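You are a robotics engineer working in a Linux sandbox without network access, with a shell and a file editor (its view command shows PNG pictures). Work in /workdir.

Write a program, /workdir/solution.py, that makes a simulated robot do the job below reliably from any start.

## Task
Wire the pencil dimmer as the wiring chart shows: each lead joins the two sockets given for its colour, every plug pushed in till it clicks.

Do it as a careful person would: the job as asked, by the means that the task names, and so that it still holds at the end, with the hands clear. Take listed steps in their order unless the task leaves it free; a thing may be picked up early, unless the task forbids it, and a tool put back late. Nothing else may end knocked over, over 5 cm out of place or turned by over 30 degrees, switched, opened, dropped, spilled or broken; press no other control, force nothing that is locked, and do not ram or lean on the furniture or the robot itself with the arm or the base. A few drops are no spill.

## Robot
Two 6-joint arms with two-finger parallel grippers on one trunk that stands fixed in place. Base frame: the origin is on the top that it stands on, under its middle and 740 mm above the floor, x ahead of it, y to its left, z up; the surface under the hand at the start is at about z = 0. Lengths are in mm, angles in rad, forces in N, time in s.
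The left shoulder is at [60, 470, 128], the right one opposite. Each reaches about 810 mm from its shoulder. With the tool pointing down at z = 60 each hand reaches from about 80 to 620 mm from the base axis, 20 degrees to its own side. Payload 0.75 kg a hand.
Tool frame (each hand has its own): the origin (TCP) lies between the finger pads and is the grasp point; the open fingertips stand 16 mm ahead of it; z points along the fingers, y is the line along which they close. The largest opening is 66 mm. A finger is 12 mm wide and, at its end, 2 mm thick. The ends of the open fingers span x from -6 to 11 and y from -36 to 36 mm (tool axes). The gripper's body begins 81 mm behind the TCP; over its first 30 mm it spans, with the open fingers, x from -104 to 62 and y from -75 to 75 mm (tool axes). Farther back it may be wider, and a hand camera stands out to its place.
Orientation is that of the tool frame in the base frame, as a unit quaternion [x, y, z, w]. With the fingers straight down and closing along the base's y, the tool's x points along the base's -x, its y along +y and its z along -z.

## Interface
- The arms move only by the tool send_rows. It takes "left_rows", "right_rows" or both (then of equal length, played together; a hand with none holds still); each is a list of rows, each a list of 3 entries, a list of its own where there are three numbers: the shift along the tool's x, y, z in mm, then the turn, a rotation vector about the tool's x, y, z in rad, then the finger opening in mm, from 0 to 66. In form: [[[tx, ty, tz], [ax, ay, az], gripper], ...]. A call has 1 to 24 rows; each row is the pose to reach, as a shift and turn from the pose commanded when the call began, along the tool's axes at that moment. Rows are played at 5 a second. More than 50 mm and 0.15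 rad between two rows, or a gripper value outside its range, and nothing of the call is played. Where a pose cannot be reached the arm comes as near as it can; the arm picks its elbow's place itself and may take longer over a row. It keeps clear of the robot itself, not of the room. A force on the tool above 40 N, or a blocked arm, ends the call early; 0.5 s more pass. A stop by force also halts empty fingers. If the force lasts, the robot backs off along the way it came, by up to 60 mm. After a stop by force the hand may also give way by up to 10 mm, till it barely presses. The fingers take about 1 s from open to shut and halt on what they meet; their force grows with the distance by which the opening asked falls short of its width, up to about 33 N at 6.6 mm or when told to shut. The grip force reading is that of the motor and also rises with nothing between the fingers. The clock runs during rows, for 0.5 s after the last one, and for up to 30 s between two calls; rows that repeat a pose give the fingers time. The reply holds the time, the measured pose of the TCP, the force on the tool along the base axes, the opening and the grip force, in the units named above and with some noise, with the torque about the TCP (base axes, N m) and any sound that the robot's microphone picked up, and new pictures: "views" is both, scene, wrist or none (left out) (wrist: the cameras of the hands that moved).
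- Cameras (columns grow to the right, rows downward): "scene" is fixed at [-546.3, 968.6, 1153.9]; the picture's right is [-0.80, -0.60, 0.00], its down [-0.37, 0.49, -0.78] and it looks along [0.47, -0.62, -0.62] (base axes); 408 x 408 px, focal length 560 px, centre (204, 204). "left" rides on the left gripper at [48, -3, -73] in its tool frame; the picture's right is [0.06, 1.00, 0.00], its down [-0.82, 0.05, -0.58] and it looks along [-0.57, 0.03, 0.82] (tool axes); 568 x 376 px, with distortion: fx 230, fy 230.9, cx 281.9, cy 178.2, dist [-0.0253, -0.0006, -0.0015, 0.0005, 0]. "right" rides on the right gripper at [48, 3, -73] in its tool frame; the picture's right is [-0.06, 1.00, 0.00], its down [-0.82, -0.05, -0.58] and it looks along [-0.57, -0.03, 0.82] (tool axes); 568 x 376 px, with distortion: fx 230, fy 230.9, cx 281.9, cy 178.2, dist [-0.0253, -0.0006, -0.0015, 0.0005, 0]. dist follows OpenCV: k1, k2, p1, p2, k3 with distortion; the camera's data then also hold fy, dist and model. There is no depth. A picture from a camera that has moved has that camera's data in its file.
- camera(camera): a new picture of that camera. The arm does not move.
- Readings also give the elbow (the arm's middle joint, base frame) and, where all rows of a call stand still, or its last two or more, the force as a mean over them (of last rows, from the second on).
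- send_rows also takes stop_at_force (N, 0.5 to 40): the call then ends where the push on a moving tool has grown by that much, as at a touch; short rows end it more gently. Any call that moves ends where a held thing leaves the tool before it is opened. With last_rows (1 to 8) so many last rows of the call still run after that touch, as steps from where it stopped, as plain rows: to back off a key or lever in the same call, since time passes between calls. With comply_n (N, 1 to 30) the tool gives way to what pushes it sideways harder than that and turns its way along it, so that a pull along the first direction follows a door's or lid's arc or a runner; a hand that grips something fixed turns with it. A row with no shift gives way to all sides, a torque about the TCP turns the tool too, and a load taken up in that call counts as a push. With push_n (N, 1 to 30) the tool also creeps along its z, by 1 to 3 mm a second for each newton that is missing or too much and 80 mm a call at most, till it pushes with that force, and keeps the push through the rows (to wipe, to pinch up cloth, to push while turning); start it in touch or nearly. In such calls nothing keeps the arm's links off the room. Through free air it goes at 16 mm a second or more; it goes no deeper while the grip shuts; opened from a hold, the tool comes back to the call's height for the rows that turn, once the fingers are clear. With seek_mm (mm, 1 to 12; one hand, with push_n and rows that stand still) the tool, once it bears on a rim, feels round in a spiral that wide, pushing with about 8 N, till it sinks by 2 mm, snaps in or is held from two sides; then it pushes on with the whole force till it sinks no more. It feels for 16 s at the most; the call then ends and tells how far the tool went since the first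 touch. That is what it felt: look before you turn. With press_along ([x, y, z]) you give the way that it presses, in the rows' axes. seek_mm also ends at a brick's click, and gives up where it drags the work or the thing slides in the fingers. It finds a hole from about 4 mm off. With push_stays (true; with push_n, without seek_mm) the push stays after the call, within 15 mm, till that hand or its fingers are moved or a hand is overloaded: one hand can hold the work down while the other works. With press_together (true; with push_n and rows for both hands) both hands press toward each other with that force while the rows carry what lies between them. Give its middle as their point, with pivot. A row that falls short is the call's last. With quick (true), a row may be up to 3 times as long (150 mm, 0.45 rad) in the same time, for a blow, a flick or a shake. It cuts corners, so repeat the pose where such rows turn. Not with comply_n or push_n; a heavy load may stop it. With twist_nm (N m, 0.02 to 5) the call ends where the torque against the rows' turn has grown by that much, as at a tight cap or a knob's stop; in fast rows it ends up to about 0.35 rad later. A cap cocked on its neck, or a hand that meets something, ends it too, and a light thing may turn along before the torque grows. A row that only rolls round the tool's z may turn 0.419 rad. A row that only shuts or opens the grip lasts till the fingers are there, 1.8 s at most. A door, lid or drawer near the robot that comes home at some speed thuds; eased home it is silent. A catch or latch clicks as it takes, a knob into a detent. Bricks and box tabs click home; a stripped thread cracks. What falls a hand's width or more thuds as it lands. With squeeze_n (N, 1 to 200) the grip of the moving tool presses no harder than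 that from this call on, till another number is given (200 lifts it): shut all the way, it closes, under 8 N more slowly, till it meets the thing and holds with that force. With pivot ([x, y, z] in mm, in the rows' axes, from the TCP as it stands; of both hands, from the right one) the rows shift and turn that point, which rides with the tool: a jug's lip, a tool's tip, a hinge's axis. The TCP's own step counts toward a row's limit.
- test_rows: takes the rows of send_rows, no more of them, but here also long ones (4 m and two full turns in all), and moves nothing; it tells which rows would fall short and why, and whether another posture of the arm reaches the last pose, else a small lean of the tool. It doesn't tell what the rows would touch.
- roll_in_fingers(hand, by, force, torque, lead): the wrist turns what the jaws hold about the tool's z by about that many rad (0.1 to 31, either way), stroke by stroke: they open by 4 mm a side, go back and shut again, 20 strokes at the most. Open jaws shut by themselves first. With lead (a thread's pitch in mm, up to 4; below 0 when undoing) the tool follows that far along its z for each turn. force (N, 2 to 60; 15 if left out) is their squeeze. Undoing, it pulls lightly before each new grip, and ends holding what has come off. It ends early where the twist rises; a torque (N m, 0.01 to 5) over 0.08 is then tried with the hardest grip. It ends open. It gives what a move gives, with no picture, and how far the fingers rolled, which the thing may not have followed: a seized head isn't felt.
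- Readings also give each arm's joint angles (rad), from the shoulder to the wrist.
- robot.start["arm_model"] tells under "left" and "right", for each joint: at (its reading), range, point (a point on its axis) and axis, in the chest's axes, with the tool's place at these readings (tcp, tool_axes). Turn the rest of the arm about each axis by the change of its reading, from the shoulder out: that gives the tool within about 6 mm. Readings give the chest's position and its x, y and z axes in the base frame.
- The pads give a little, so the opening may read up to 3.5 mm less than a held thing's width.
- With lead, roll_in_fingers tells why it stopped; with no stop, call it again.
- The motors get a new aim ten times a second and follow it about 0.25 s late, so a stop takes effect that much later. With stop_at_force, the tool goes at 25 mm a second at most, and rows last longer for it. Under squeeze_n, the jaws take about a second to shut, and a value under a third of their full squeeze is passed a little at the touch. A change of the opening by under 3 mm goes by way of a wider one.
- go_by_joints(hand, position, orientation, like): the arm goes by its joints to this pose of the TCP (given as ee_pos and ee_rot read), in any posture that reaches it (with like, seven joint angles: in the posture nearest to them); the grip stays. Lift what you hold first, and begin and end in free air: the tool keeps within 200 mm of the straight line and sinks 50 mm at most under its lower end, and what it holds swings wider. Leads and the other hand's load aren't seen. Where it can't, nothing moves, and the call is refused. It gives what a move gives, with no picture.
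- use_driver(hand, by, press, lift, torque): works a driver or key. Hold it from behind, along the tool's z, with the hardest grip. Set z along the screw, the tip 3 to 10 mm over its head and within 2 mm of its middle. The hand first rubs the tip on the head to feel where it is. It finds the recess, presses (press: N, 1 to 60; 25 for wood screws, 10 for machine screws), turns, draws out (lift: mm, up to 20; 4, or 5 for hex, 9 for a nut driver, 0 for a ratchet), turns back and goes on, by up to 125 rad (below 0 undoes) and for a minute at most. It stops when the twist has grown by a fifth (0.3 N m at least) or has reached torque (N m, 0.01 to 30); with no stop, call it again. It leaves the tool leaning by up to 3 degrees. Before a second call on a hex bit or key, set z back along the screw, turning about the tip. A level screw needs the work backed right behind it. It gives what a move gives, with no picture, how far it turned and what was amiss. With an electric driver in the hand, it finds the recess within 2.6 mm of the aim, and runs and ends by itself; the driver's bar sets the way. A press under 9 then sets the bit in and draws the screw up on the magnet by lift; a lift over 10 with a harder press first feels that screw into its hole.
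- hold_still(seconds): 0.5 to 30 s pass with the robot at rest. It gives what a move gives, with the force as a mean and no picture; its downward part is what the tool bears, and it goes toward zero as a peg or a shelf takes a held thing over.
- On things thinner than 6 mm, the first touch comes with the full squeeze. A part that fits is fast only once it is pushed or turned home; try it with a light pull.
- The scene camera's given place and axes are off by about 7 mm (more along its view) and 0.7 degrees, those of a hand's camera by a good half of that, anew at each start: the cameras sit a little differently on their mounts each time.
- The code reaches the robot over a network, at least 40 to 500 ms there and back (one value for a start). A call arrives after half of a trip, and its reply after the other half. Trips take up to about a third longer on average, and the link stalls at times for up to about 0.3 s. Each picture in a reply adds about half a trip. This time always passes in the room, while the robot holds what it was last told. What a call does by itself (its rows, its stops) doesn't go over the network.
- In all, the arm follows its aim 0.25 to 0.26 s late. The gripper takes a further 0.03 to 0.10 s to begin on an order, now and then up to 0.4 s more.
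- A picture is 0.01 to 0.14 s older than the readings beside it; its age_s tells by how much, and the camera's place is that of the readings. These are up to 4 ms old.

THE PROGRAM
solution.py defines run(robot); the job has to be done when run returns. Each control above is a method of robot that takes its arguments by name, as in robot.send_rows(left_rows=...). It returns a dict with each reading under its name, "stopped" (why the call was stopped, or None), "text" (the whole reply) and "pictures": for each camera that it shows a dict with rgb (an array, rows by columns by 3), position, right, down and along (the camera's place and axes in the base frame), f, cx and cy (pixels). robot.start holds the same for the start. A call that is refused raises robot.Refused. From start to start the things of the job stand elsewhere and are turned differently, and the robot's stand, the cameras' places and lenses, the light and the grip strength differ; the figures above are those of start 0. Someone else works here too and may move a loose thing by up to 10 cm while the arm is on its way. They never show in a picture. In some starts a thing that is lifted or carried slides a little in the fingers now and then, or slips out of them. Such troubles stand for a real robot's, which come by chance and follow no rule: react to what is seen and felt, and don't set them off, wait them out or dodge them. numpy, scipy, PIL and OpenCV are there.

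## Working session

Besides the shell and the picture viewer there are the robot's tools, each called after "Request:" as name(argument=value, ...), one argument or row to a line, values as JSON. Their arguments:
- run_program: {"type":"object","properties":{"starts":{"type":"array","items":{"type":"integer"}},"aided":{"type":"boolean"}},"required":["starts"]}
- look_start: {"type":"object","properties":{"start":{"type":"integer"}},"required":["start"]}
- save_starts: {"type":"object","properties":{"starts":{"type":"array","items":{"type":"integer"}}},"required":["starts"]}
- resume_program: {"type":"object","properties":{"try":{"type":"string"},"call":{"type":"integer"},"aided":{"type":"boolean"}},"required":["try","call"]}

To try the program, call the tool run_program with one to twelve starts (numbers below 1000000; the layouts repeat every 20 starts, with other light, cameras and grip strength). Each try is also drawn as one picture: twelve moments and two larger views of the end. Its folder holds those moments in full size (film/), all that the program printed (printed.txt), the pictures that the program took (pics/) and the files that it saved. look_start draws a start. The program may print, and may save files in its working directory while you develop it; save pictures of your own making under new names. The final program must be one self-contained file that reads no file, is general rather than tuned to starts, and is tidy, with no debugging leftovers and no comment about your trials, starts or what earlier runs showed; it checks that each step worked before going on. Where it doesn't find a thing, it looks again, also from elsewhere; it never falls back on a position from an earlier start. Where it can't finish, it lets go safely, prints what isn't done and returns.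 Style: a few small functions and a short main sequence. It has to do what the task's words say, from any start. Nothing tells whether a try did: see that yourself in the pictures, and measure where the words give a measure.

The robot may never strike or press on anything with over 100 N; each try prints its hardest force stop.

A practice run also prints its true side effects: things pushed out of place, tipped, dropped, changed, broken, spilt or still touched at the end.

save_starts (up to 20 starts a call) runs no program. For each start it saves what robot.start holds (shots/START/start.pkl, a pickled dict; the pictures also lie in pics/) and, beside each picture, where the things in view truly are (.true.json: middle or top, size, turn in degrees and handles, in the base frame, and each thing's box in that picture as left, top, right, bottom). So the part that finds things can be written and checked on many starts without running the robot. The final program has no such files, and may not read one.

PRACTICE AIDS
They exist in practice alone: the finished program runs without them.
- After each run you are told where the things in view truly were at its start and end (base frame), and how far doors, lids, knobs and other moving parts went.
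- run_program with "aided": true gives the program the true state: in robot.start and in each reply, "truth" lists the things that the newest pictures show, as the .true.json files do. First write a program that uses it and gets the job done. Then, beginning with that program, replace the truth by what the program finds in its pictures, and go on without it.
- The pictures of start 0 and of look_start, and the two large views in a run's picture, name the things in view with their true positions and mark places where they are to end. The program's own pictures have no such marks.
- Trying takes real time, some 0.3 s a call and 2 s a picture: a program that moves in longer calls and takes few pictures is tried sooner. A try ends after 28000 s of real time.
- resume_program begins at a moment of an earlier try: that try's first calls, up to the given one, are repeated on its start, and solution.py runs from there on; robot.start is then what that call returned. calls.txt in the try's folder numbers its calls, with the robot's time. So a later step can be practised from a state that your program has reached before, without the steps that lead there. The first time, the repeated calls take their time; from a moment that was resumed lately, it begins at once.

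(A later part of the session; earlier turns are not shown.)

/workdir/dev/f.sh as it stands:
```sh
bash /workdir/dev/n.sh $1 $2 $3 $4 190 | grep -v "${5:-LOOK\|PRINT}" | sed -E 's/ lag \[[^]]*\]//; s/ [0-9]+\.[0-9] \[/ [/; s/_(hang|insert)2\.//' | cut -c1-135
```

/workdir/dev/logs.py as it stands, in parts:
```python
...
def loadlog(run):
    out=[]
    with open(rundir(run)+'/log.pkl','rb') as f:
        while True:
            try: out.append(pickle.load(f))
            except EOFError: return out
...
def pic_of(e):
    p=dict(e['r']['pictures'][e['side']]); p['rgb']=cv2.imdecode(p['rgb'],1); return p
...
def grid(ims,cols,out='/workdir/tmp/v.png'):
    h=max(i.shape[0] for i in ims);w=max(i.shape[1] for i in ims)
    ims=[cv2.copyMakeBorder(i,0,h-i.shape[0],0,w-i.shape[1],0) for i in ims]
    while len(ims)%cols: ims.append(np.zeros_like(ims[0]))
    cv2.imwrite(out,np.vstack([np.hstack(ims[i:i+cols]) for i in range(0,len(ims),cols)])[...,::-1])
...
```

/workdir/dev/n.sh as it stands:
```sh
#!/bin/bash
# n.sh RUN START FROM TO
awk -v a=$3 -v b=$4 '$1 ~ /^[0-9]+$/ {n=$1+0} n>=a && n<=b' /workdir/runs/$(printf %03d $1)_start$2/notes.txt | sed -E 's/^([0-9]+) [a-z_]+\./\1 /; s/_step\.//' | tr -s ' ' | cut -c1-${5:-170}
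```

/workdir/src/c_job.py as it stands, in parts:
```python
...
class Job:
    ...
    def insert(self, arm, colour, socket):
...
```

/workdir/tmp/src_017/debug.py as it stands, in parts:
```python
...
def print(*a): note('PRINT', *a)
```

```bash
cd /workdir && cat > dev/moved.py <<'E'
import sys; sys.path.insert(0,'/workdir/dev')
from logs import *
for run in sys.argv[1:]:
    last=None; o=[]
    for e in loadlog(run):
        P=[t['centre'] for t in e['r'].get('truth') or [] if t['name']=='orange banana plug']
        if len(P)==2 and all(44<p[2]<75 for p in P):
            c=np.mean(P,0)
            if last is not None and np.linalg.norm(c-last[1])>1.6: o.append(f"{last[0]}-{e['n']} {(c-last[1]).round(0)}")
            last=e['n'],c
    print(run,*o)
E
python3 dev/moved.py 18:40 18:45 18:51 18:52 18:55 17:25; bash dev/f.sh 18 52 497 520 "LOOK\|PRINT\|nudge"
```

```text
18:40 114-115 [ 0.  0. -2.] 115-116 [-0. -0. -2.] 116-117 [ 0.  0. -2.] 117-118 [ 0.  0. -2.] 676-677 [ 1. 39.  0.]
18:45 115-116 [-1.  0. -2.] 116-117 [ 0.  0. -2.] 123-124 [ 0.  0. -2.] 373-374 [ 1. -2.  0.]
18:51 107-108 [ 0.  0. -2.] 108-109 [ 0.  0. -2.] 109-110 [ 0. -1. -2.] 114-115 [-0. -0. -2.] 115-116 [ 0.  0. -3.] 1010-1029 [  4. -33.   0.]
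18:52 110-111 [ 0. -0. -2.] 112-113 [ 0.  0. -2.] 114-115 [-0.  0. -3.] 511-515 [ -8. -27.   3.]
18:55 175-176 [ 0.  0. -2.] 180-181 [-0. -1. -2.] 181-182 [ 0.  0. -2.] 182-183 [ 0.  0. -2.]
17:25 109-110 [-0. -1. -3.] 111-112 [-0. -0. -3.] 113-114 [ 0.  0. -2.] 114-115 [ 0.  0. -2.]
497 recover.park R [ -78. -210.7 168.6] F [ -8 -6 -10] w 66.0
STEP blue [1, 2, 3, 4, 7, 8, 9, 10, 11] [None, None]
498 grip_seated.park L [-68.7 397.3 166.2] F [ 5 -6 1] w 65.6
499 grip_seated.go R [ -58.2 -156.3 134.8] F [ 4 13 3] w 27.9
500 grip_seated.go R [ -58. -155.1 62.5] F [-3 1 7] w 27.9
506 shut_on.grip R [ -28.6 -149.6 12. ] F [0 4 6] w 11.0
507 pull_out.press R [ -31.4 -150.3 12.5] F [ 8 13 -20] w 11.0
508 pull_out.press R [ -31. -150.1 13.4] F [ 6 10 -22] w 11.0
509 pull_out.press R [ -30.5 -149.7 14.3] F [ 1 10 -16] w 11.0
510 pull_out.press R [ -30.7 -150. 15.5] F [ -2 2 -18] w 11.0
511 pull_out.press R [ -29.6 -149.7 18.1] F [ -3 3 -21] w 11.0
512 go_near.go R [ -34.6 -151.7 119.9] F [ 2 6 -23] w 11.2
STEP blue [1, 2, 3, 4, 7, 8, 9, 10] [None, (50, array([ 4.5, 0. , -0.6]))]
513 hang.park L [-69.5 398.6 166. ] F [ 3 -3 0] w 65.6
514 go_near.go R [ -38. -153.9 124.5] F [ 1 1 -21] w 11.0
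515 go_near.go R [ -37.2 -155.6 315.2] F [-2 2 -9] w 11.0 heard: pop
516 go_near.go R [-112.7 87.3 331. ] F [ -2 -15 -11] w 11.0
517 go_near.go L [-171.4 191.5 187.9] F [ 0 10 -4] w 65.6
519 go_near.go L [-89. 216.1 195.5] F [ 0 -1 4] w 65.6
 FIND [518, 520] blue 0.96 [-103.3 123.1 104.2] [-23 -10 -97] err [-6. 0.7 0.8] ang [ 6.6 13. ]
```

```bash
cd /workdir && bash dev/f.sh 18 40 537 570 "LOOK\|PRINT\|go_near"; echo ...;  bash dev/f.sh 18 40 669 696 "LOOK\|PRINT"; echo; bash dev/f.sh 18 52 1085 1102; python3 - <<'E'
import sys; sys.path.insert(0,'/workdir/dev')
from logs import *
ims=[]
for run,ns in (('18:40',(543,547,685)),('18:51',(921,925,1030)),('18:52',(1090,1092,1094))):
    L=[e for e in loadlog(run) if 'side' in e]
    for n in ns:
        e=min(L,key=lambda e:abs(e['n']-n))
        im=cv2.resize(pic_of(e)['rgb'][::-1,::-1].copy(),None,fx=.72,fy=.72,interpolation=cv2.INTER_AREA)
        cv2.putText(im,f"{run} {e['n']} {e['tag'][-14:]} {e['side'][0]}",(5,15),0,0.45,(0,255,255),1); ims.append(im)
grid(ims,3)
E
```

```text
STEP blue [1, 2, 3, 4, 7, 8, 9, 10, 11] ['by its wire', None]
538 present.park R [ -77.5 -203.1 169.2] F [-6 -6 -8] w 66.0
 FIND [541, 543] blue 1.30 [-116.4 -88.6 92.1] [-68 -46 -58] err [ 0.5 -1.4 0.9] ang [-23.3 -40.6]
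 FIND [543, 545] blue 1.19 [-116.2 -89.9 93.1] [-68 -49 -54] err [-1.6 -0.1 -0.1] ang [-47.7 -6.1]
546 take_plug.go R [-127.3 -102.9 122.7] F [-11 -13 -5] w 43.7
 FIND [543, 545, 547] blue 0.80 [-116.3 -90. 93.1] [-69 -48 -54] err [-6.5 -3.9 0.9] ang [-47.1 -9.6]
548 take_plug.nudge R [-119.1 -91.9 108.9] F [-4 -5 12] w 43.7
549 take_plug.nudge R [-113. -88.8 102. ] F [-10 -16 11] w 44.0
550 take_plug.nudge R [-111.1 -88.2 100.1] F [-10 -23 12] w 44.0
551 shut_on.grip R [-107.6 -91.5 95.8] F [ -6 -21 12] w 23.2
SETBACK the fingers have missed the plug
552 release.grip R [-109.7 -89.2 95.8] F [ -9 -23 7] w 28.5
554 recover.park R [ -76.8 -198.9 169. ] F [6 8 6] w 65.7
STEP blue [1, 2, 3, 4, 7, 8, 9, 10, 11] ['by its wire', None]
555 present.park R [ -76.6 -199.8 168.7] F [7 8 7] w 65.7
 FIND [558, 560] blue 1.20 [-111.2 -93.2 91.1] [-56 -58 -59] err [ 0.8 -0.1 0.9] ang [-31.6 -33.5]
 FIND [560, 562] blue 1.18 [-111.3 -94.5 91.1] [-55 -60 -58] err [-1.3 -0.5 0.9] ang [-46.6 2.9]
563 take_plug.go R [-120.2 -108. 126.5] F [-12 -16 0] w 43.7
 FIND [560, 562, 564] blue 0.59 [-111.2 -94.7 91.3] [-56 -59 -59] err [-14.8 -9.6 -4.3] ang [-46.4 1. ]
565 take_plug.nudge R [-110.7 -97.7 115.1] F [ -8 -19 21] w 43.7
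566 take_plug.nudge R [-106.2 -94.4 109. ] F [-12 -32 20] w 43.7
567 take_plug.nudge R [-104.9 -93.1 108.7] F [3 5 5] w 43.7 stopped in row 1 (right hand): the force on the tool passed its limit at 40
SETBACK stopped in row 1 (right hand): the force on the tool passed its limit at 40 N (the readings are from after the stop) (hand on t
568 release.grip R [-104.9 -93.2 108.7] F [4 6 5] w 43.7
570 recover.park R [ -75.4 -199.9 168.7] F [7 8 6] w 65.7
STEP blue [1, 2, 3, 4, 7, 8, 9, 10, 11] ['by its wire', None]
...
669 go_near.go R [ -48.2 -147.9 131.8] F [1 3 5] w 65.7
 FIND [668, 670] blue 0.00 [-41.2 -65.9 71.6] [ 0 0 -100] err [-65.9 -4.8 34.8] ang [22.1 41.1]
SETBACK no plug hangs there
671 release.grip R [ -48.1 -148. 131.7] F [-1 2 4] w 65.7
672 go_near.go R [ -53.4 -190.3 168.6] F [ 0 2 -8] w 65.7
673 recover.park R [ -78. -202.5 169.3] F [-4 -7 -6] w 65.7
674 go_near.go L [-79. -5.3 50.4] F [ 5 -20 -3] w 0.9
675 go_near.go L [-84.7 15.7 7.4] F [-4 -8 12] w 0.9
676 release.grip L [-93.7 12.2 7.4] F [-3 5 -1] w 27.3
677 go_near.go L [-92. 62.5 11.1] F [ 1 -29 -17] w 26.4
678 go_near.go L [-50.3 89. 106.3] F [ 0 -2 -7] w 27.9
679 clear_hands.park L [-64.8 410.4 171.3] F [ 8 -7 4] w 65.7
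680 clear_hands.park R [ -77.5 -201.9 170.8] F [-2 -3 -1] w 65.7
STEP blue [1, 2, 3, 4, 7, 8, 9, 10, 11] [None, None]
681 grip_seated.park L [-65.4 411.6 170.7] F [ 7 -8 3] w 65.7
682 grip_seated.go R [ -58.8 -157.3 134.4] F [ 5 10 3] w 27.6
683 grip_seated.go R [ -59.6 -156.9 63.4] F [0 2 5] w 27.6
685 grip_seated.nudge R [ -54.4 -153.4 22.8] F [-1 4 5] w 27.6
686 grip_seated.nudge R [ -40.7 -148.5 13.7] F [-6 -7 3] w 27.6
687 grip_seated.nudge R [ -34.3 -148.1 9.8] F [-8 -8 1] w 27.6
688 grip_seated.nudge R [ -29.9 -147.8 12.3] F [ 0 -1 4] w 27.6
689 shut_on.grip R [ -29. -149.3 11.7] F [-1 -1 3] w 0.0
SETBACK the fingers have missed the plug
690 release.grip L [-66.3 412.9 170.3] F [ 5 -5 1] w 65.7
691 go_near.go L [-69.9 432.1 234.2] F [-7 5 -9] w 65.7
692 recover.park L [-65.2 415.3 172.2] F [ 8 -7 6] w 65.7
693 release.grip R [ -29.1 -149.4 11.5] F [-1 -1 4] w 27.9
694 go_near.go R [ -71.2 -157.7 51. ] F [ 6 10 -3] w 27.9
695 go_near.go R [ -74. -159.4 133.2] F [ 0 1 -9] w 27.9
696 recover.park R [ -79.1 -203.2 168.6] F [-6 -6 -8] w 66.0
STEP blue [1, 2, 3, 4, 7, 8, 9, 10, 11] [None, None]

1085 go_near.go R [-170.5 -7.3 190.5] F [ 0 -12 -5] w 66.0
1087 go_near.go R [-89. -32. 198.7] F [-1 2 5] w 66.0
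 FIND [1086, 1088] red 1.16 [-98.8 91.4 107. ] [-44 26 -86] err [18.1 4.1 0. ] ang [ 16.1 -24.3]
1089 go_near.go R [-150.5 39.1 165.7] F [0 2 6] w 66.0
 FIND [1088, 1090] red 1.11 [-98.9 87.3 107.6] [-40 33 -86] err [11.6 -8.8 -0.6] ang [ -5.3 -29. ]
1091 go_near.go R [-92.3 14.6 165.3] F [1 4 5] w 66.0
 FIND [1090, 1092] red 1.22 [-100.1 85.7 107.5] [-42 28 -86] err [12.4 3.1 -0.5] ang [ 18.3 -22.4]
1093 go_near.go R [-100.1 8.9 197.2] F [10 12 4] w 66.0
1095 go_near.go R [-152.2 27.9 197.5] F [ 1 14 2] w 66.0
1097 take_wire.go R [-107.9 29.3 191.3] F [-2 2 6] w 44.0
1098 take_wire.nudge R [-94.4 43.1 170.3] F [ -4 -12 -1] w 44.0
1099 take_wire.nudge R [-86.8 51.9 168.1] F [ -5 -12 0] w 44.0
1100 take_wire.nudge R [-83.3 55.6 169.1] F [ -2 -14 0] w 44.0
1101 take_wire.grip R [-82.6 55.4 169.3] F [ -3 -12 -1] w 0.0
SETBACK the fingers have missed the wire
1102 release.grip R [-82.8 55.7 169.6] F [0 0 1] w 27.9
```

View /workdir/tmp/v.png

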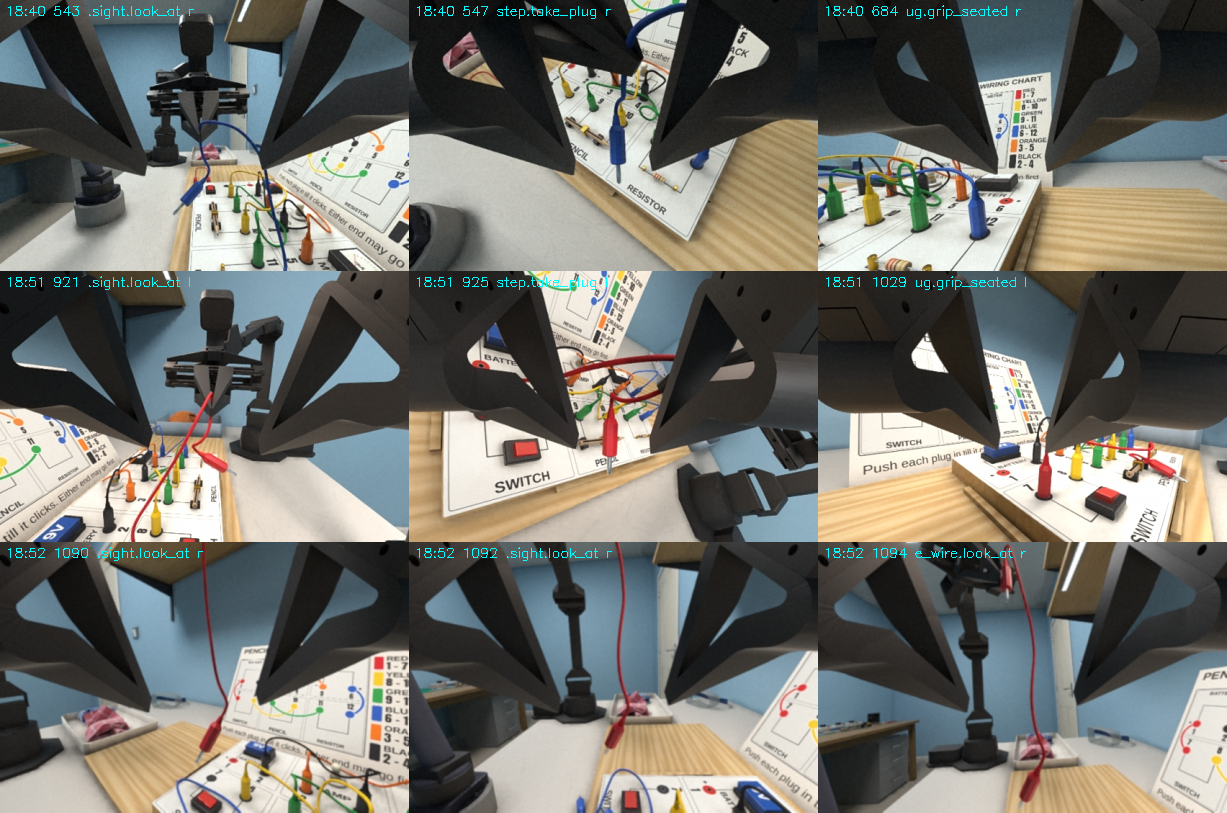

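```bash
cd /workdir && ls src dev runs | head -100 && wc -l src/*.py && cat src/a_arm.py
```

```text
dev:
aid.py
base.py
cal1.py
cal2.py
col1.py
crops.py
e1.py
e2.py
e3.py
e4.py
e5.py
es.py
ev.py
f.sh
fake.py
fin1.py
fin2.py
geo1.py
geo2.py
geo3.py
inh.py
ins.py
lib.py
logs.py
mk.py
mk2.py
mkset.py
moved.py
n.sh
s2.sh
show.py
sum.py
sv.py

runs:
002_start1
003_start0
004_start0
004_start17
004_start3
005_start0
006_start0
007_start0
008_start0
009_start0
010_start0
010_start13
010_start5
010_start6
011_start6
012_start6
013_start0
013_start13
013_start5
013_start6
014_start0
014_start13
014_start2
014_start5
014_start6
014_start7
015_start0
015_start13
015_start2
015_start5
015_start6
015_start7
016_start1
016_start10
016_start11
016_start12
016_start14
016_start15
016_start16
016_start19
016_start3
016_start4
016_start8
016_start9
017_start20
017_start22
017_start25
017_start26
017_start27
017_start33
017_start37
017_start38
018_start40
018_start45
018_start46
018_start51
018_start52
018_start55

src:
a_arm.py
b_see.py
c_job.py
debug.py
  417 src/a_arm.py
  143 src/b_see.py
  473 src/c_job.py
  108 src/debug.py
   44 src/faults.py
  106 src/x1.py
   21 src/x2.py
 1312 total
"""Wires the pencil dimmer with two arms.

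Places are in mm in the panel's frame: its origin is the middle of the panel's top, its axes run like the base's.
"""
import contextlib
import itertools

import cv2
import numpy as np
from scipy.spatial.transform import Rotation

UP = np.array([0., 0., 1.])

# The arms.
SHOULDER = {'left': np.array([60., 470., 128.]), 'right': np.array([60., -470., 128.])}
UPPER_ARM, FOREARM, WRIST_TO_TCP = np.array([59.55, 0., 300.]), 300., 199.8
LIMITS = np.array([[-3.054, 3.054], [-1.815, 1.221], [.4, 2.78], [-3.054, 3.054], [0., 2.199], [-3.054, 3.054]])
STICTION = np.array([.003, .012, .009, .004, .005, .004])
STIFFNESS = np.array([150., 220, 230, 150, 150, 150])
FINGER = np.array([[5, 0, 0], [-5, 0, 0], [-39, 2, -78], [-39, 80, -78], [15, 70, -45], [15, 16, -45], [6, 2, 0]])
HAND_WEIGHT, HAND_MIDDLE = 7., [-15, 0, 95]
NARROW, HALF_OPEN, WIDE = 28., 44., 66.

# What each arm learns from its pictures, and how far off each value may be beforehand.
ZERO, SAG, PLAY, CAMERA_SHIFT, CAMERA_TURN, PANEL_PLACE, PANEL_TURN = map(slice, (0, 6, 12, 18, 21, 24, 27), (6, 12, 18, 21, 24, 27, 30))
SPREAD = np.r_[[.03] * 3, [.05] * 3, 1e-6, .004, .008, [.02] * 3, [.0015] * 3, [.005] * 3, [4] * 3, [.007] * 3, 100, 150, 2, .006, .006, .1]

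# Where an arm looks from to learn them: x, y toward its own side, z, heading and tilt.
CALIBRATION_POSES = (-20, 100, 150, 0, -5), (-20, 100, 110, 70, 0), (-90, 100, 90, 10, 30), (0, 150, 90, -20, -25), (0, 190, 90, -80, -40)

# The kit.
SOCKETS = np.array([[x, y, 0.] for x in (32, -32) for y in (150, 90, 30, -30, -90, -150)])
RED_SOCKETS = np.isin(np.arange(12), (0, 5))
PANEL_HEIGHT, PANEL_TINT = 36., np.array([1.03, 1.01, .96])
CLICK_IN, POP_OUT = 'snap', 'pop'


class Setback(Exception):
    """A step has not worked."""


# ---------------------------------------------------------------- geometry

def unit(v):
    return v / np.linalg.norm(v, axis=-1, keepdims=True)


def rotation(vector):
    return cv2.Rodrigues(np.asarray(vector, float))[0]


def rotation_vector(matrix):
    return Rotation.from_matrix(matrix).as_rotvec()


def links(side, q):
    """Elbow, wrist, hand axes and joint axes in the base frame."""
    waist = rotation([0, 0, q[0]])
    elbow = SHOULDER[side] + waist @ rotation([0, q[1], 0]) @ UPPER_ARM
    forearm = waist @ rotation([0, q[1] + q[2], 0]) @ rotation([0, 0, q[3]])
    hand = forearm @ rotation([0, q[4], 0]) @ rotation([0, 0, q[5]])
    axes = np.array([UP, waist[:, 1], waist[:, 1], forearm[:, 2], forearm[:, 1], hand[:, 2]])
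    return elbow, elbow + FOREARM * forearm[:, 2], hand, axes


def forward(side, q):
    _, wrist, hand, _ = links(side, q)
    return wrist + WRIST_TO_TCP * hand[:, 2], hand


def inverse(side, place, axes):
    wrist = place - WRIST_TO_TCP * axes[:, 2] - SHOULDER[side]
    upper, crank = np.linalg.norm(UPPER_ARM), np.arctan2(UPPER_ARM[0], UPPER_ARM[2])
    bend = np.arccos(np.clip((wrist @ wrist - upper ** 2 - FOREARM ** 2) / (2 * upper * FOREARM), -1, 1))
    waist = np.arctan2(wrist[1], wrist[0])
    lean = np.arctan2(np.hypot(*wrist[:2]), wrist[2]) - np.arctan2(FOREARM * np.sin(bend), upper + FOREARM * np.cos(bend))
    m = (rotation([0, 0, waist]) @ rotation([0, lean + bend, 0])).T @ axes
    return np.array([waist, lean - crank, bend + crank,
                     np.arctan2(m[1, 2], m[0, 2]), np.arccos(np.clip(m[2, 2], -1, 1)), np.arctan2(m[2, 1], -m[2, 0])])


def sweeps(side, q, point):
    """How a point of the hand, given from the wrist, moves for a rad of each joint."""
    elbow, wrist, hand, axes = links(side, q)
    return np.cross(axes, wrist + hand @ point - [SHOULDER[side], SHOULDER[side], elbow, wrist, wrist, wrist])


def levers(side, q, point):
    """Each joint's lever (m) for a downward force on a point of the hand."""
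    return -sweeps(side, q, point)[:, 2] / 1000


def straight(side, start, goal, count):
    """Postures from start to goal in which the wrist turns evenly while the fingers follow a straight line."""
    path = np.linspace(start, goal, count + 1)
    for q, place in zip(path, np.linspace(forward(side, start)[0], forward(side, goal)[0], count + 1)):
        for _ in range(4):
            q[:3] += np.linalg.solve(sweeps(side, q, [0, 0, WRIST_TO_TCP])[:3].T, place - forward(side, q)[0]).clip(-.3, .3)
            q.clip(*LIMITS.T, out=q)
    return path


def slack(q):
    """How far a posture is from the nearest joint limit; the elbow needs only half as much room as the others."""
    return min(np.minimum(q - LIMITS[:, 0], LIMITS[:, 1] - q) * [1, 1, 2, 1, 1, 1])


# ---------------------------------------------------------------- pictures

class View:
    """A picture with its camera's place and axes."""

    def __init__(self, picture, place, axes):
        self.rgb, self.place, self.axes = picture['rgb'], place, axes
        self.lens = np.array([[picture['f'], 0, picture['cx']], [0, picture.get('fy', picture['f']), picture['cy']], [0, 0, 1.]])
        self.dist = np.array(picture.get('dist', np.zeros(5)), float)

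    def pixels(self, points):
        seen = (np.asarray(points, float) - self.place) @ self.axes
        x, y = (np.clip(seen[..., i] / np.maximum(seen[..., 2], 1e-3), -2, 2) for i in (0, 1))
        k1, k2, p1, p2, k3 = self.dist
        r = x * x + y * y
        gain = 1 + r * (k1 + r * (k2 + r * k3)) + 2 * p1 * y + 2 * p2 * x
        return np.stack([x * gain + p2 * r, y * gain + p1 * r], -1) * self.lens.diagonal()[:2] + self.lens[:2, 2]

    def rays(self, pixels):
        flat = cv2.undistortPoints(np.array(pixels, float).reshape(-1, 1, 2), self.lens, self.dist)[:, 0]
        return unit(np.c_[flat, np.ones(len(flat))]) @ self.axes.T

    def on_level(self, pixels, z):
        rays = self.rays(pixels)
        return self.place + rays * (z - self.place[2]) / np.minimum(rays[:, 2:], -1e-3)

    def sample(self, points, image=None):
        return cv2.remap(self.rgb if image is None else image, self.pixels(points).astype(np.float32), None, cv2.INTER_LINEAR)


def outlines(mask):
    return cv2.findContours(mask.astype(np.uint8), cv2.RETR_LIST, cv2.CHAIN_APPROX_NONE)[0]


def find_discs(view):
    """Column, row and redness of whatever looks like an empty socket."""
    green = view.rgb[..., 1].astype(np.float32)
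    paper = cv2.morphologyEx(cv2.GaussianBlur(green, (0, 0), 1), cv2.MORPH_CLOSE, np.ones((55, 55)))
    dark = (cv2.resize(green / (paper + 1), None, fx=2, fy=2) < .66).astype(np.uint8)
    for outline in outlines(dark):
        if cv2.contourArea(outline) < 700:
            cv2.drawContours(dark, [outline], -1, 1, -1)
    discs = []
    for outline in outlines(cv2.morphologyEx(dark, cv2.MORPH_OPEN, cv2.getStructuringElement(cv2.MORPH_ELLIPSE, (9, 9)))):
        if 100 < cv2.contourArea(outline) < 12000:
            rim = view.on_level((outline[:, 0] + .5) / 2 - .5, 0)[:, :2].astype(np.float32)
            (x, y), (short, long), _ = cv2.fitEllipse(rim)
            if max(12, .7 * long) < short and long < 23 and abs(cv2.contourArea(rim) / (np.pi * short * long / 4) - 1) < .025:
                r, g, _ = view.sample([[[x + dx, y + dy, 0] for dx in (-4, 4) for dy in (-4, 4)]])[0].mean(0)
                discs.append([*view.pixels([x, y, 0]), r > 1.5 * g])
    return np.array(discs).reshape(-1, 3)


def find_sockets(view, doubt):
    """Places and pixels of the sockets in a view that may be off by `doubt` mm."""
    discs = find_discs(view)
    if not len(discs):
        return [], []
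    seen, grid = view.on_level(discs[:, :2], 0) @ [1, 1j, 0], SOCKETS @ [1, 1j, 0]
    trials = [seen]
    for (a, b), (i, j) in itertools.product(itertools.combinations(seen, 2), itertools.permutations(grid, 2)):
        turn = (i - j) / (a - b + 1e-9)
        if abs(i - a) < doubt and abs(abs(turn) - 1) < .15 and abs(np.angle(turn)) < .3:
            trials.append((seen - a) * turn + i)
    gaps = abs(grid[:, None] - np.array(trials)[:, None]) + 99 * (RED_SOCKETS[:, None] != discs[:, 2])
    scores = np.exp(-(gaps.min(2) / 8) ** 2).sum(1)
    scores[0] += 1.5
    gaps = gaps[scores.argmax()]
    found = gaps.min(1) < 10
    return SOCKETS[found], discs[gaps.argmin(1)[found], :2]


def white_balance(views):
    """Gains for red, green and blue that give the panel its ivory tint."""
    points = np.mgrid[-110:111:8, -170:171:8, :1][..., 0].T
    rgb = np.concatenate([view.sample(points)[view.sample(points, view.free) > 0] for view in views]).astype(float)
    rgb = np.r_[rgb[(rgb.min(1) > 90) & (rgb.max(1) < 250)], [PANEL_TINT]]
    return PANEL_TINT / np.median(rgb / rgb.mean(1, keepdims=True), 0)


def fingertip_corners(views):
    """Pixels of the four corners of the open fingertips, which alone are dark in every view."""
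    origin = np.array([130, 70])
    grey = np.max([cv2.GaussianBlur(v.rgb.mean(2, dtype=np.float32), (0, 0), .6) for v in views], 0)
    grey = cv2.resize(grey[origin[1]:230, origin[0]:440], None, fx=4, fy=4)
    fingers = sorted(outlines(grey < np.percentile(grey, [8, 70]).mean()), key=cv2.contourArea)[-2:]
    fingers = sorted(((f[:, 0] + .5) / 4 - .5 + origin for f in fingers), key=lambda f: f[:, 0].mean())
    corners = []
    for rim, inward in zip(fingers, (1, -1)):
        rim = np.roll(rim, 250 - np.argmax(rim @ [inward, -1]), 0)[:500]
        along = np.linalg.norm(rim - rim[250], axis=1) * np.sign((rim - rim[250]) @ [inward, 1])
        edges = []
        for low, high in ((26, 48), (3, 15), (-30, -6)):
            dx, dy, x, y = cv2.fitLine(rim[(low < along) & (along < high)].astype(np.float32), cv2.DIST_HUBER, 0, .01, .01).ravel()
            edges.append(np.cross([x, y, 1], [dx, dy, 0]))
        corners += [c[:2] / c[2] for c in np.cross(edges[:2], edges[1:])]
    return np.array(corners)


# ---------------------------------------------------------------- arms

class Arm:
    """An arm that calibrates itself against the sockets. Its hand's place is the middle of the fingertips."""

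    def __init__(self, robot, side):
        self.robot, self.side, self.sign = robot, side, 1 if side == 'left' else -1
        self.held, self.heard = None, set()
        self.read(robot.start)
        self.aim, self.opening, self.droop = self.q, WIDE, np.zeros(6)
        picture = robot.start['pictures'][side]
        place, axes = forward(side, self.q)
        self.mount = axes.T @ (picture['position'] - place)
        self.mount_axes = axes.T @ np.transpose([picture['right'], picture['down'], picture['along']])
        self.tips, self.balance = np.array([2.75, 0, 16]) - self.mount, np.ones(3)
        self.forget()
        self.learn(picture, 300)

    def forget(self):
        """Starts from a faultless arm, with the panel somewhere in front of the robot."""
        self.model, self.doubt = np.zeros(len(SPREAD)), np.diag(SPREAD ** 2)
        self.model[PANEL_PLACE] = self.robot.start[self.side + '_ee_pos'][0], 0, PANEL_HEIGHT

    def read(self, reply):
        axes = Rotation.from_quat(reply[self.side + '_ee_rot']).as_matrix()
        self.q = inverse(self.side, np.array(reply[self.side + '_ee_pos']), axes)
        self.width = reply[self.side + '_grip_width']
        self.listen(reply)

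    def listen(self, reply):
        self.heard |= {sound for sound in (CLICK_IN, POP_OUT) if sound in reply.get('text', '')}

    def joint_errors(self, q, model):
        return model[ZERO] + model[SAG] * HAND_WEIGHT * levers(self.side, q, HAND_MIDDLE) + model[PLAY]

    def eye(self, model):
        """The camera's true place and the hand's true axes."""
        place, axes = forward(self.side, self.q + self.joint_errors(self.q, model))
        to_panel = rotation(model[PANEL_TURN]).T
        return to_panel @ (place + axes @ (self.mount + model[CAMERA_SHIFT]) - model[PANEL_PLACE]), to_panel @ axes

    def hand(self):
        place, axes = self.eye(self.model)
        return place + axes @ self.tips, axes

    def joints(self, place, axes):
        """The joint readings at which the hand truly has this pose."""
        to_base = rotation(self.model[PANEL_TURN])
        tcp = place - axes @ (self.tips + self.mount + self.model[CAMERA_SHIFT])
        q = inverse(self.side, to_base @ tcp + self.model[PANEL_PLACE], to_base @ axes)
        return q - self.joint_errors(q - self.model[ZERO], self.model)

    def view(self, picture, model):
        place, axes = self.eye(model)
        return View(picture, place, axes @ rotation(model[CAMERA_TURN]) @ self.mount_axes)

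    def learn(self, picture, doubt):
        """Updates the model from the sockets in a picture (iterated Kalman filter) and returns their number."""
        sockets, pixels = find_sockets(self.view(picture, self.model), doubt)
        if not len(sockets):
            return 0
        self.model[PLAY] *= .7
        self.doubt[PLAY] *= .7
        self.doubt[:, PLAY] *= .7
        self.doubt[PLAY, PLAY] += np.diag(.5 * SPREAD[PLAY] ** 2)
        model = self.model
        for step in range(5):
            trials = [model, *(model + np.diag(SPREAD / 1000))]
            miss, *others = [(self.view(picture, m).pixels(sockets) - pixels).ravel() for m in trials]
            slope = (others - miss).T * 1000 / SPREAD
            noise = .06 + np.repeat((miss.reshape(-1, 2) ** 2).sum(1), 2) if step > 1 else np.ones(len(miss))
            gain = self.doubt @ slope.T @ np.linalg.inv(slope @ self.doubt @ slope.T + np.diag(noise))
            model = self.model + gain @ (slope @ (model - self.model) - miss)
        self.model, self.doubt = model, self.doubt - gain @ slope @ self.doubt
        self.doubt = (self.doubt + self.doubt.T) / 2
        return len(sockets)

    def look(self, doubt=28):
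        reply = self.robot.camera(camera=self.side)
        self.listen(reply)
        picture = reply['pictures'][self.side]
        axes = np.transpose([picture['right'], picture['down'], picture['along']]) @ self.mount_axes.T
        self.q = inverse(self.side, picture['position'] - axes @ self.mount, axes)
        sockets = self.learn(picture, doubt)
        view = self.view(picture, self.model)
        view.free, view.sockets, view.balance = self.past_fingers(view), sockets, self.balance
        return view

    def past_fingers(self, view):
        """1 for each pixel that the fingers leave free."""
        place, axes = self.hand()
        free = np.ones(view.rgb.shape[:2], np.uint8)
        for side in (1, -1):
            corners = (FINGER + [0, max(self.width / 2, 7), 0]) * [1, side, 1]
            cv2.fillPoly(free, [view.pixels(place + corners @ axes.T).astype(np.int32)], 0)
        return free

    def calibrate(self):
        """Looks at the sockets from several sides, then measures where the fingertips are."""
        for lift in (0, 20, 40, 60):
            views = []
            for x, y, z, heading, tilt in CALIBRATION_POSES:
                self.go_near(np.array([x, self.sign * y, z + lift]), self.leaning(heading, tilt))
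                views.append(self.look(28 if any(view.sockets for view in views) else 200))
            if sum(view.sockets for view in views) < 20:
                self.forget()
                continue
            rays = views[-1].rays(fingertip_corners(views)) @ self.hand()[1]
            rays /= rays[:, 2:]
            corners = rays * self.width / (rays[2:, 1] - rays[:2, 1]).mean()
            if np.allclose(abs(corners - corners.mean(0)), [5, WIDE / 2, 0], atol=1.5 + lift / 40):
                self.tips, self.balance = corners.mean(0), white_balance(views)
                return
        raise Setback(f'the {self.side} arm cannot be calibrated')

    def leaning(self, heading, tilt):
        """Hand axes with the fingers tilted from straight down toward a heading: 0 degrees is ahead, 90 the other arm's side."""
        return rotation([0, 0, -self.sign * np.radians(heading)]) @ rotation([0, np.pi - np.radians(tilt), 0])

    def park(self):
        self.opening = WIDE
        swing({self: inverse(self.side, np.array([260., self.sign * 300, 220]), self.leaning(20, 10))})

    def go(self, place, axes):
        return swing({self: self.joints(place, axes)})

    def go_near(self, place, axes):
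        """Goes to a pose, or as near to it as the arm reaches with ease."""
        homeward = unit((SHOULDER[self.side] - self.model[PANEL_PLACE] - place) * [1, 1, 0])
        places = (place + way * homeward for way in sorted(range(-200, 200, 10), key=abs))
        self.go(next((p for p in places if slack(self.joints(p, axes)) > .15), place), axes)

    def nudge(self, place, axes, touching=False):
        """A fine move: each joint is aimed past its goal by what friction and weight take."""
        goal = self.joints(place, axes)
        way = np.clip((goal - self.q) / .002, -1, 1)
        reply = swing({self: goal + self.droop + STICTION * way})
        if not touching:
            self.droop = np.clip(self.droop + .4 * (abs(way) == 1) * np.clip(goal - self.q, -.008, .008), -.025, .025)
        return reply

    def press(self, place, axes, force):
        """Aims at a pose and loads each joint so that the fingertips push straight down."""
        goal = self.joints(place, axes)
        way = np.clip((goal - self.joints(place + UP, axes)) / .0005, -1, 1)
        load = force * levers(self.side, goal, [0, 0, WRIST_TO_TCP + 14]) / STIFFNESS
        return swing({self: goal + self.droop + STICTION * way + load})

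    def grip(self, opening):
        self.opening = opening
        play({self: [self.aim]})

    def release(self):
        """Opens the fingers and draws them back, or up where there is no room behind."""
        self.held = None
        self.grip(max(self.opening, NARROW))
        place, axes = self.hand()
        roomy = all(clearance(self, place - way * axes[:, 2], axes, ()) > 15 for way in (35, 60))
        self.go_near(place + 60 * (-axes[:, 2] if roomy else UP), axes)

    def rise(self, height=140):
        place, axes = self.hand()
        if place[2] < height - 20:
            self.go_near(np.r_[place[:2], height], axes)

    def settle(self):
        """Ends a small move by the faintest force: after a stop the commanded pose is known again, as the measured one."""
        self.aim = self.q
        play({self: [self.q - [0, way, 0, 0, 0, 0] for way in (.05, .01)]}, stop_at_force=.5)


def rows_for(arm, start, path):
    place, axes = forward(arm.side, start)
    poses = (forward(arm.side, q) for q in path)
    return [[(axes.T @ (p - place)).tolist(), rotation_vector(axes.T @ a).tolist(), float(arm.opening)] for p, a in poses]


def play(paths, **options):
    """Sends one or both arms through lists of postures."""
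    rows = {arm.side + '_rows': rows_for(arm, arm.aim, path) for arm, path in paths.items()}
    robot = next(iter(paths)).robot
    try:
        reply = robot.send_rows(**rows, **options)
    except robot.Refused as refusal:
        raise Setback(refusal)
    for arm, path in paths.items():
        arm.read(reply)
        arm.aim = arm.q if reply['stopped'] else path[-1]
    return reply


def swing(goals):
    """Moves one or both hands straight to postures."""
    if min(map(slack, goals.values())) < .01:
        raise Setback('a pose is out of reach')
    count = 1
    for arm, goal in goals.items():
        fine = straight(arm.side, arm.aim, goal, 6)
        for a, b in zip(fine, fine[1:]):
            shift, turn, _ = rows_for(arm, a, [b])[0]
            count = max(count, int(6 * max(np.linalg.norm(shift) / 40, np.linalg.norm(turn) / .125, abs(b - a).max() / .25)) + 1)
    paths = {arm: straight(arm.side, arm.aim, goal, count)[1:] for arm, goal in goals.items()}
    for part in np.array_split(np.arange(count), (count + 19) // 20):
        reply = play({arm: path[part] for arm, path in paths.items()})
        if reply['stopped']:
            raise Setback(reply['stopped'])
        if 'out of reach' in reply['text']:
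            for arm in goals:
                arm.settle()
            raise Setback('a move has fallen short')
    return reply
```

```bash
cd /workdir && cat src/b_see.py
```

```text
# ---------------------------------------------------------------- free room

# Blocks: middle x and y, half sizes, top. Table, board and panel; the panel's parts and the bins beside the board.
FLOORS = [(0, 0, 900, 900, -PANEL_HEIGHT), (0, 0, 150, 410, -24), (0, 0, 120, 180, 0)]
PARTS = [(-78, 120, 12, 18, 16), (-78, 0, 8, 50, 15), (-78, -120, 4, 26, 12), (78, 0, 18, 150, 30),
         (0, 600, 200, 187, 45), (0, -600, 200, 187, 45)]
CHART_FOOT, CHART_LEAN = 172., np.radians(28)
HAND = np.array([[x, side * y, z] for side in (1, -1) for x, y, z in (
    (0, 15, -6), (11, 0, -25), (11, 23, -25), (-16, 23, -25), (16, 0, -50), (16, 17, -50), (16, 33, -50), (-27, 33, -50),
    (22, 0, -78), (22, 20, -78), (22, 36, -78), (-39, 36, -78), (15, 25, -97), (15, 50, -97), (15, 75, -97), (15, 75, -135),
    (-42, 0, -97), (-42, 40, -97), (-42, 75, -97), (-42, 75, -135), (40, 12, -86), (56, 12, -86), (59, 12, -108),
    (35, 25, -140), (35, 25, -180), (35, 25, -230), (-35, 25, -230), (-75, 21, -100), (-107, 0, -112), (-107, 21, -112))], float)


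def floor_under(place):
    return max(top for x, y, dx, dy, top in FLOORS if abs(place[0] - x) < dx and abs(place[1] - y) < dy)


def room(points, more_blocks=()):
    """Each point's distance from the kit and the chart."""
    blocks = np.array([*FLOORS, *PARTS, *more_blocks])[:, None]
    from_blocks = np.maximum((abs(points[:, :2] - blocks[..., :2]) - blocks[..., 2:4]).max(2), points[:, 2] - blocks[..., 4])
    from_chart = (CHART_FOOT - points[:, 0]) * np.cos(CHART_LEAN) + points[:, 2] * np.sin(CHART_LEAN)
    return np.minimum(from_blocks.min(0), from_chart - 5)


def clearance(arm, place, axes, seated):
    """The least distance of a hand in this pose from the kit, the chart, the seated plugs and the robot's mast."""
    mast = (*-arm.model[PANEL_PLACE][:2], 30, 30, 900)
    return room(place + HAND @ axes.T, [mast, *((*SOCKETS[s, :2], 6, 6, 56) for s in seated)]).min()


# ---------------------------------------------------------------- plugs

# Hue, its tolerance and the least saturation of each colour.
PAINTS = {'red': (0, 9, .42), 'orange': (22, 7, .55), 'yellow': (45, 7, .58), 'green': (128, 30, .33), 'blue': (226, 11, .3), 'black': None}

# Edges on one half of a plug: way from its middle toward the tip, to the side and toward the camera; their outward
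# normal (first two parts); how much the plug's colour counts just inside and just outside of them.
EDGES = np.array([
    [25.5, .6, 0, 1, 0, -.3, -.3], [20, 1.9, 0, 0, 1, -1, -.7], [14, 1.9, 0, 0, 1, -1, -.7],
    [8.65, 1, 5, 1, 0, 1, -.7], [8.65, 3.3, 4, 1, 0, 1, -.7], [6, 6.13, 0, 0, 1, 1, -.7], [1, 6.13, 0, 0, 1, 1, -.7],
    [-6, 6.13, 0, 0, 1, .5, -.7], [-14, 6.13, 0, 0, 1, .5, -.7], [-17.3, 1, 6, -1, 0, 1, 0], [-17.3, 3.5, 5, -1, 0, 1, 0],
    [-19, 4.7, 0, -.57, .82, 1, -.7], [-21, 1.2, 3, -1, 0, .5, .5], [-24, 2.8, 0, 0, 1, .5, -.7], [-28, 2.3, 0, 0, 1, .5, -.7]])
EDGES = np.r_[EDGES, EDGES * [1, -1, 1, 1, -1, 1, 1]]
TO_TIP, PIN_LENGTH = 25., 16.


def likeness(rgb, colour):
    """How much each pixel has this colour, from 0 to 1."""
    hue, saturation, value = cv2.split(cv2.cvtColor(rgb.astype(np.float32) / 255, cv2.COLOR_RGB2HSV))
    if colour == 'black':
        return np.clip((.55 - value) / .15, 0, 1) * np.clip((.12 - saturation * value) / .05, 0, 1)
    middle, tolerance, least = PAINTS[colour]
    return np.clip(2 - abs((hue - middle + 180) % 360 - 180) / tolerance, 0, 1) * np.clip((saturation - least) / .2 + .5, 0, 1) * (value > .07)


def features(view, colour):
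    """The smoothed picture, and where it has the colour."""
    rgb = cv2.GaussianBlur((view.rgb * view.balance).astype(np.float32), (0, 0), .7)
    return rgb, likeness(rgb, colour) * view.free


def agreement(scores, count):
    return np.sqrt(np.sort(np.maximum(scores, 0), 0)[-count:]).mean(0) ** 2


def plug_match(view, rgb, paint, middles, axes, blur):
    """How well plugs at these poses fit a view, going by colour and contrast at their edges, which may be `blur` mm off."""
    side = unit(np.cross(axes, middles - view.place))
    frames = np.stack([axes, side, np.cross(axes, side)], 1)
    edges, normals = middles[:, None] + EDGES[:, :3] @ frames, EDGES[:, 3:5] @ frames[:, :2]
    near = normals * (blur + np.linalg.norm(middles - view.place, axis=1) / 260)[:, None, None]
    contrast = np.linalg.norm(view.sample(edges - near, rgb) - view.sample(edges + near, rgb), axis=2)
    inside, outside = (view.sample(edges + way * (blur + 1.1) * normals, paint) for way in (-1, 1))
    return (inside @ EDGES[:, 5] / 20 + outside @ EDGES[:, 6] / 25) * (.5 + 1.5 * np.mean(contrast / (contrast + 40), 1))


def find_plug(views, colour, middle, reach, axis, sway, shun=(), witnesses=3):
    """Middle, axis and score of the best plug within `reach` of a place and about `sway` of an axis."""
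    def possible(places):
        apart = np.linalg.norm(places[:, None] - np.reshape(shun, (-1, 3)), axis=2) > 25
        return apart.all(1) & (room(places + 5 * UP) > 6) & (abs(places - middle) - reach < 4).all(1)

    dice = np.random.default_rng(0)
    images = [features(view, colour) for view in views]
    middles = middle + dice.uniform(-1, 1, (int(np.prod(np.ones(3) * reach) / 6000) + 2, 1000, 3)) * reach
    middles = middles[agreement([v.sample(middles, paint) for v, (_, paint) in zip(views, images)], witnesses) > .4]
    middles = middles[possible(middles)]
    if not len(middles):
        return middle, axis, 0
    middles = dice.choice(middles, 20000 if np.max(sway) > .2 else 2000)
    axes = unit(axis + dice.normal(size=middles.shape) * sway)
    for step in np.geomspace(3, .05, 14):
        scores = agreement([plug_match(v, *i, middles, axes, .5 * step) for v, i in zip(views, images)], witnesses) * possible(middles)
        best = np.argsort(.015 * np.log1p((((axes - axis) / sway) ** 2).sum(1)) - scores)[:25]
        found = middles[best[0]], axes[best[0]], scores[best[0]]
        poses = np.c_[middles, 17 * axes][best]
        trials = dice.choice(poses, (3, 600))
        poses = np.r_[poses, trials[0] + (trials[1] - trials[2]) * dice.random((600, 1)) + step * dice.normal(size=(600, 6))]
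        middles, axes = poses[:, :3], unit(poses[:, 3:])
    return found


def find_wire(views, colour, near):
    """Where a hanging wire crosses the level of a place."""
    places = near + np.mgrid[-45:45:.5, -45:45:.5, :1][..., 0].T
    paint = agreement([view.sample(places, features(view, colour)[1]) for view in views], 3)
    paint = cv2.blur(paint, (7, 7)) * (1 - np.linalg.norm(places - near, axis=2) / 150)
    if paint.max() < .2:
        raise Setback('no wire hangs there')
    return places.reshape(-1, 3)[paint.argmax()]


# ---------------------------------------------------------------- the chart

def chart_dots(view):
    """The colours of the twelve dots in the chart's diagram, and how plain the faintest of them is."""
    up, left = np.mgrid[20:230:1.5, 330:-150:-1.5]
    points = np.dstack([CHART_FOOT + up * np.sin(CHART_LEAN), left, up * np.cos(CHART_LEAN)])
    flat = view.sample(points).astype(np.float32)
    ink = (1 - flat.min(2) / np.percentile(flat.min(2), 85).clip(1)) * view.sample(points, view.free)
    dots, trials = cv2.blur(ink, (7, 7)) - cv2.blur(ink, (19, 19)), []
    for scale, turn in itertools.product(np.arange(.85, 1.16, .015), np.arange(-.09, .1, .015)):
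        grid = np.array([35 * column + 37j * row for row in (.5, -.5) for column in np.arange(-2.5, 3)]) * scale * np.exp(1j * turn)
        rows, columns = np.round([grid.imag, grid.real]).astype(int)
        total = sum(np.roll(dots, (-r, -c), (0, 1)) for r, c in zip(rows, columns))
        r, c = np.unravel_index(total.argmax(), total.shape)
        trials.append((total.max(), ((rows + r) % total.shape[0], (columns + c) % total.shape[1])))
    pixels = max(trials, key=lambda trial: trial[0])[1]
    return cv2.blur(flat, (5, 5))[pixels], dots[pixels].min()


def read_chart(view):
    """The two sockets of each colour, or None. The greyest dots are the black ones, the others pair up in the order of their hues."""
    rgb, plainness = chart_dots(view)
    hue, saturation, _ = cv2.cvtColor(rgb[None] / 255, cv2.COLOR_RGB2HSV)[0].T
    pairs = np.argsort((hue + 60) % 360 + 360 * (saturation < np.sort(saturation)[2])).reshape(6, 2)
    most_alike = np.linalg.norm(rgb[:, None] - rgb, axis=2).argsort(1)[:, :2]
    if plainness > .15 and all(set(most_alike[dot]) == set(pair) for pair in pairs for dot in pair):
        return dict(zip(PAINTS, np.sort(pairs).tolist()))
```

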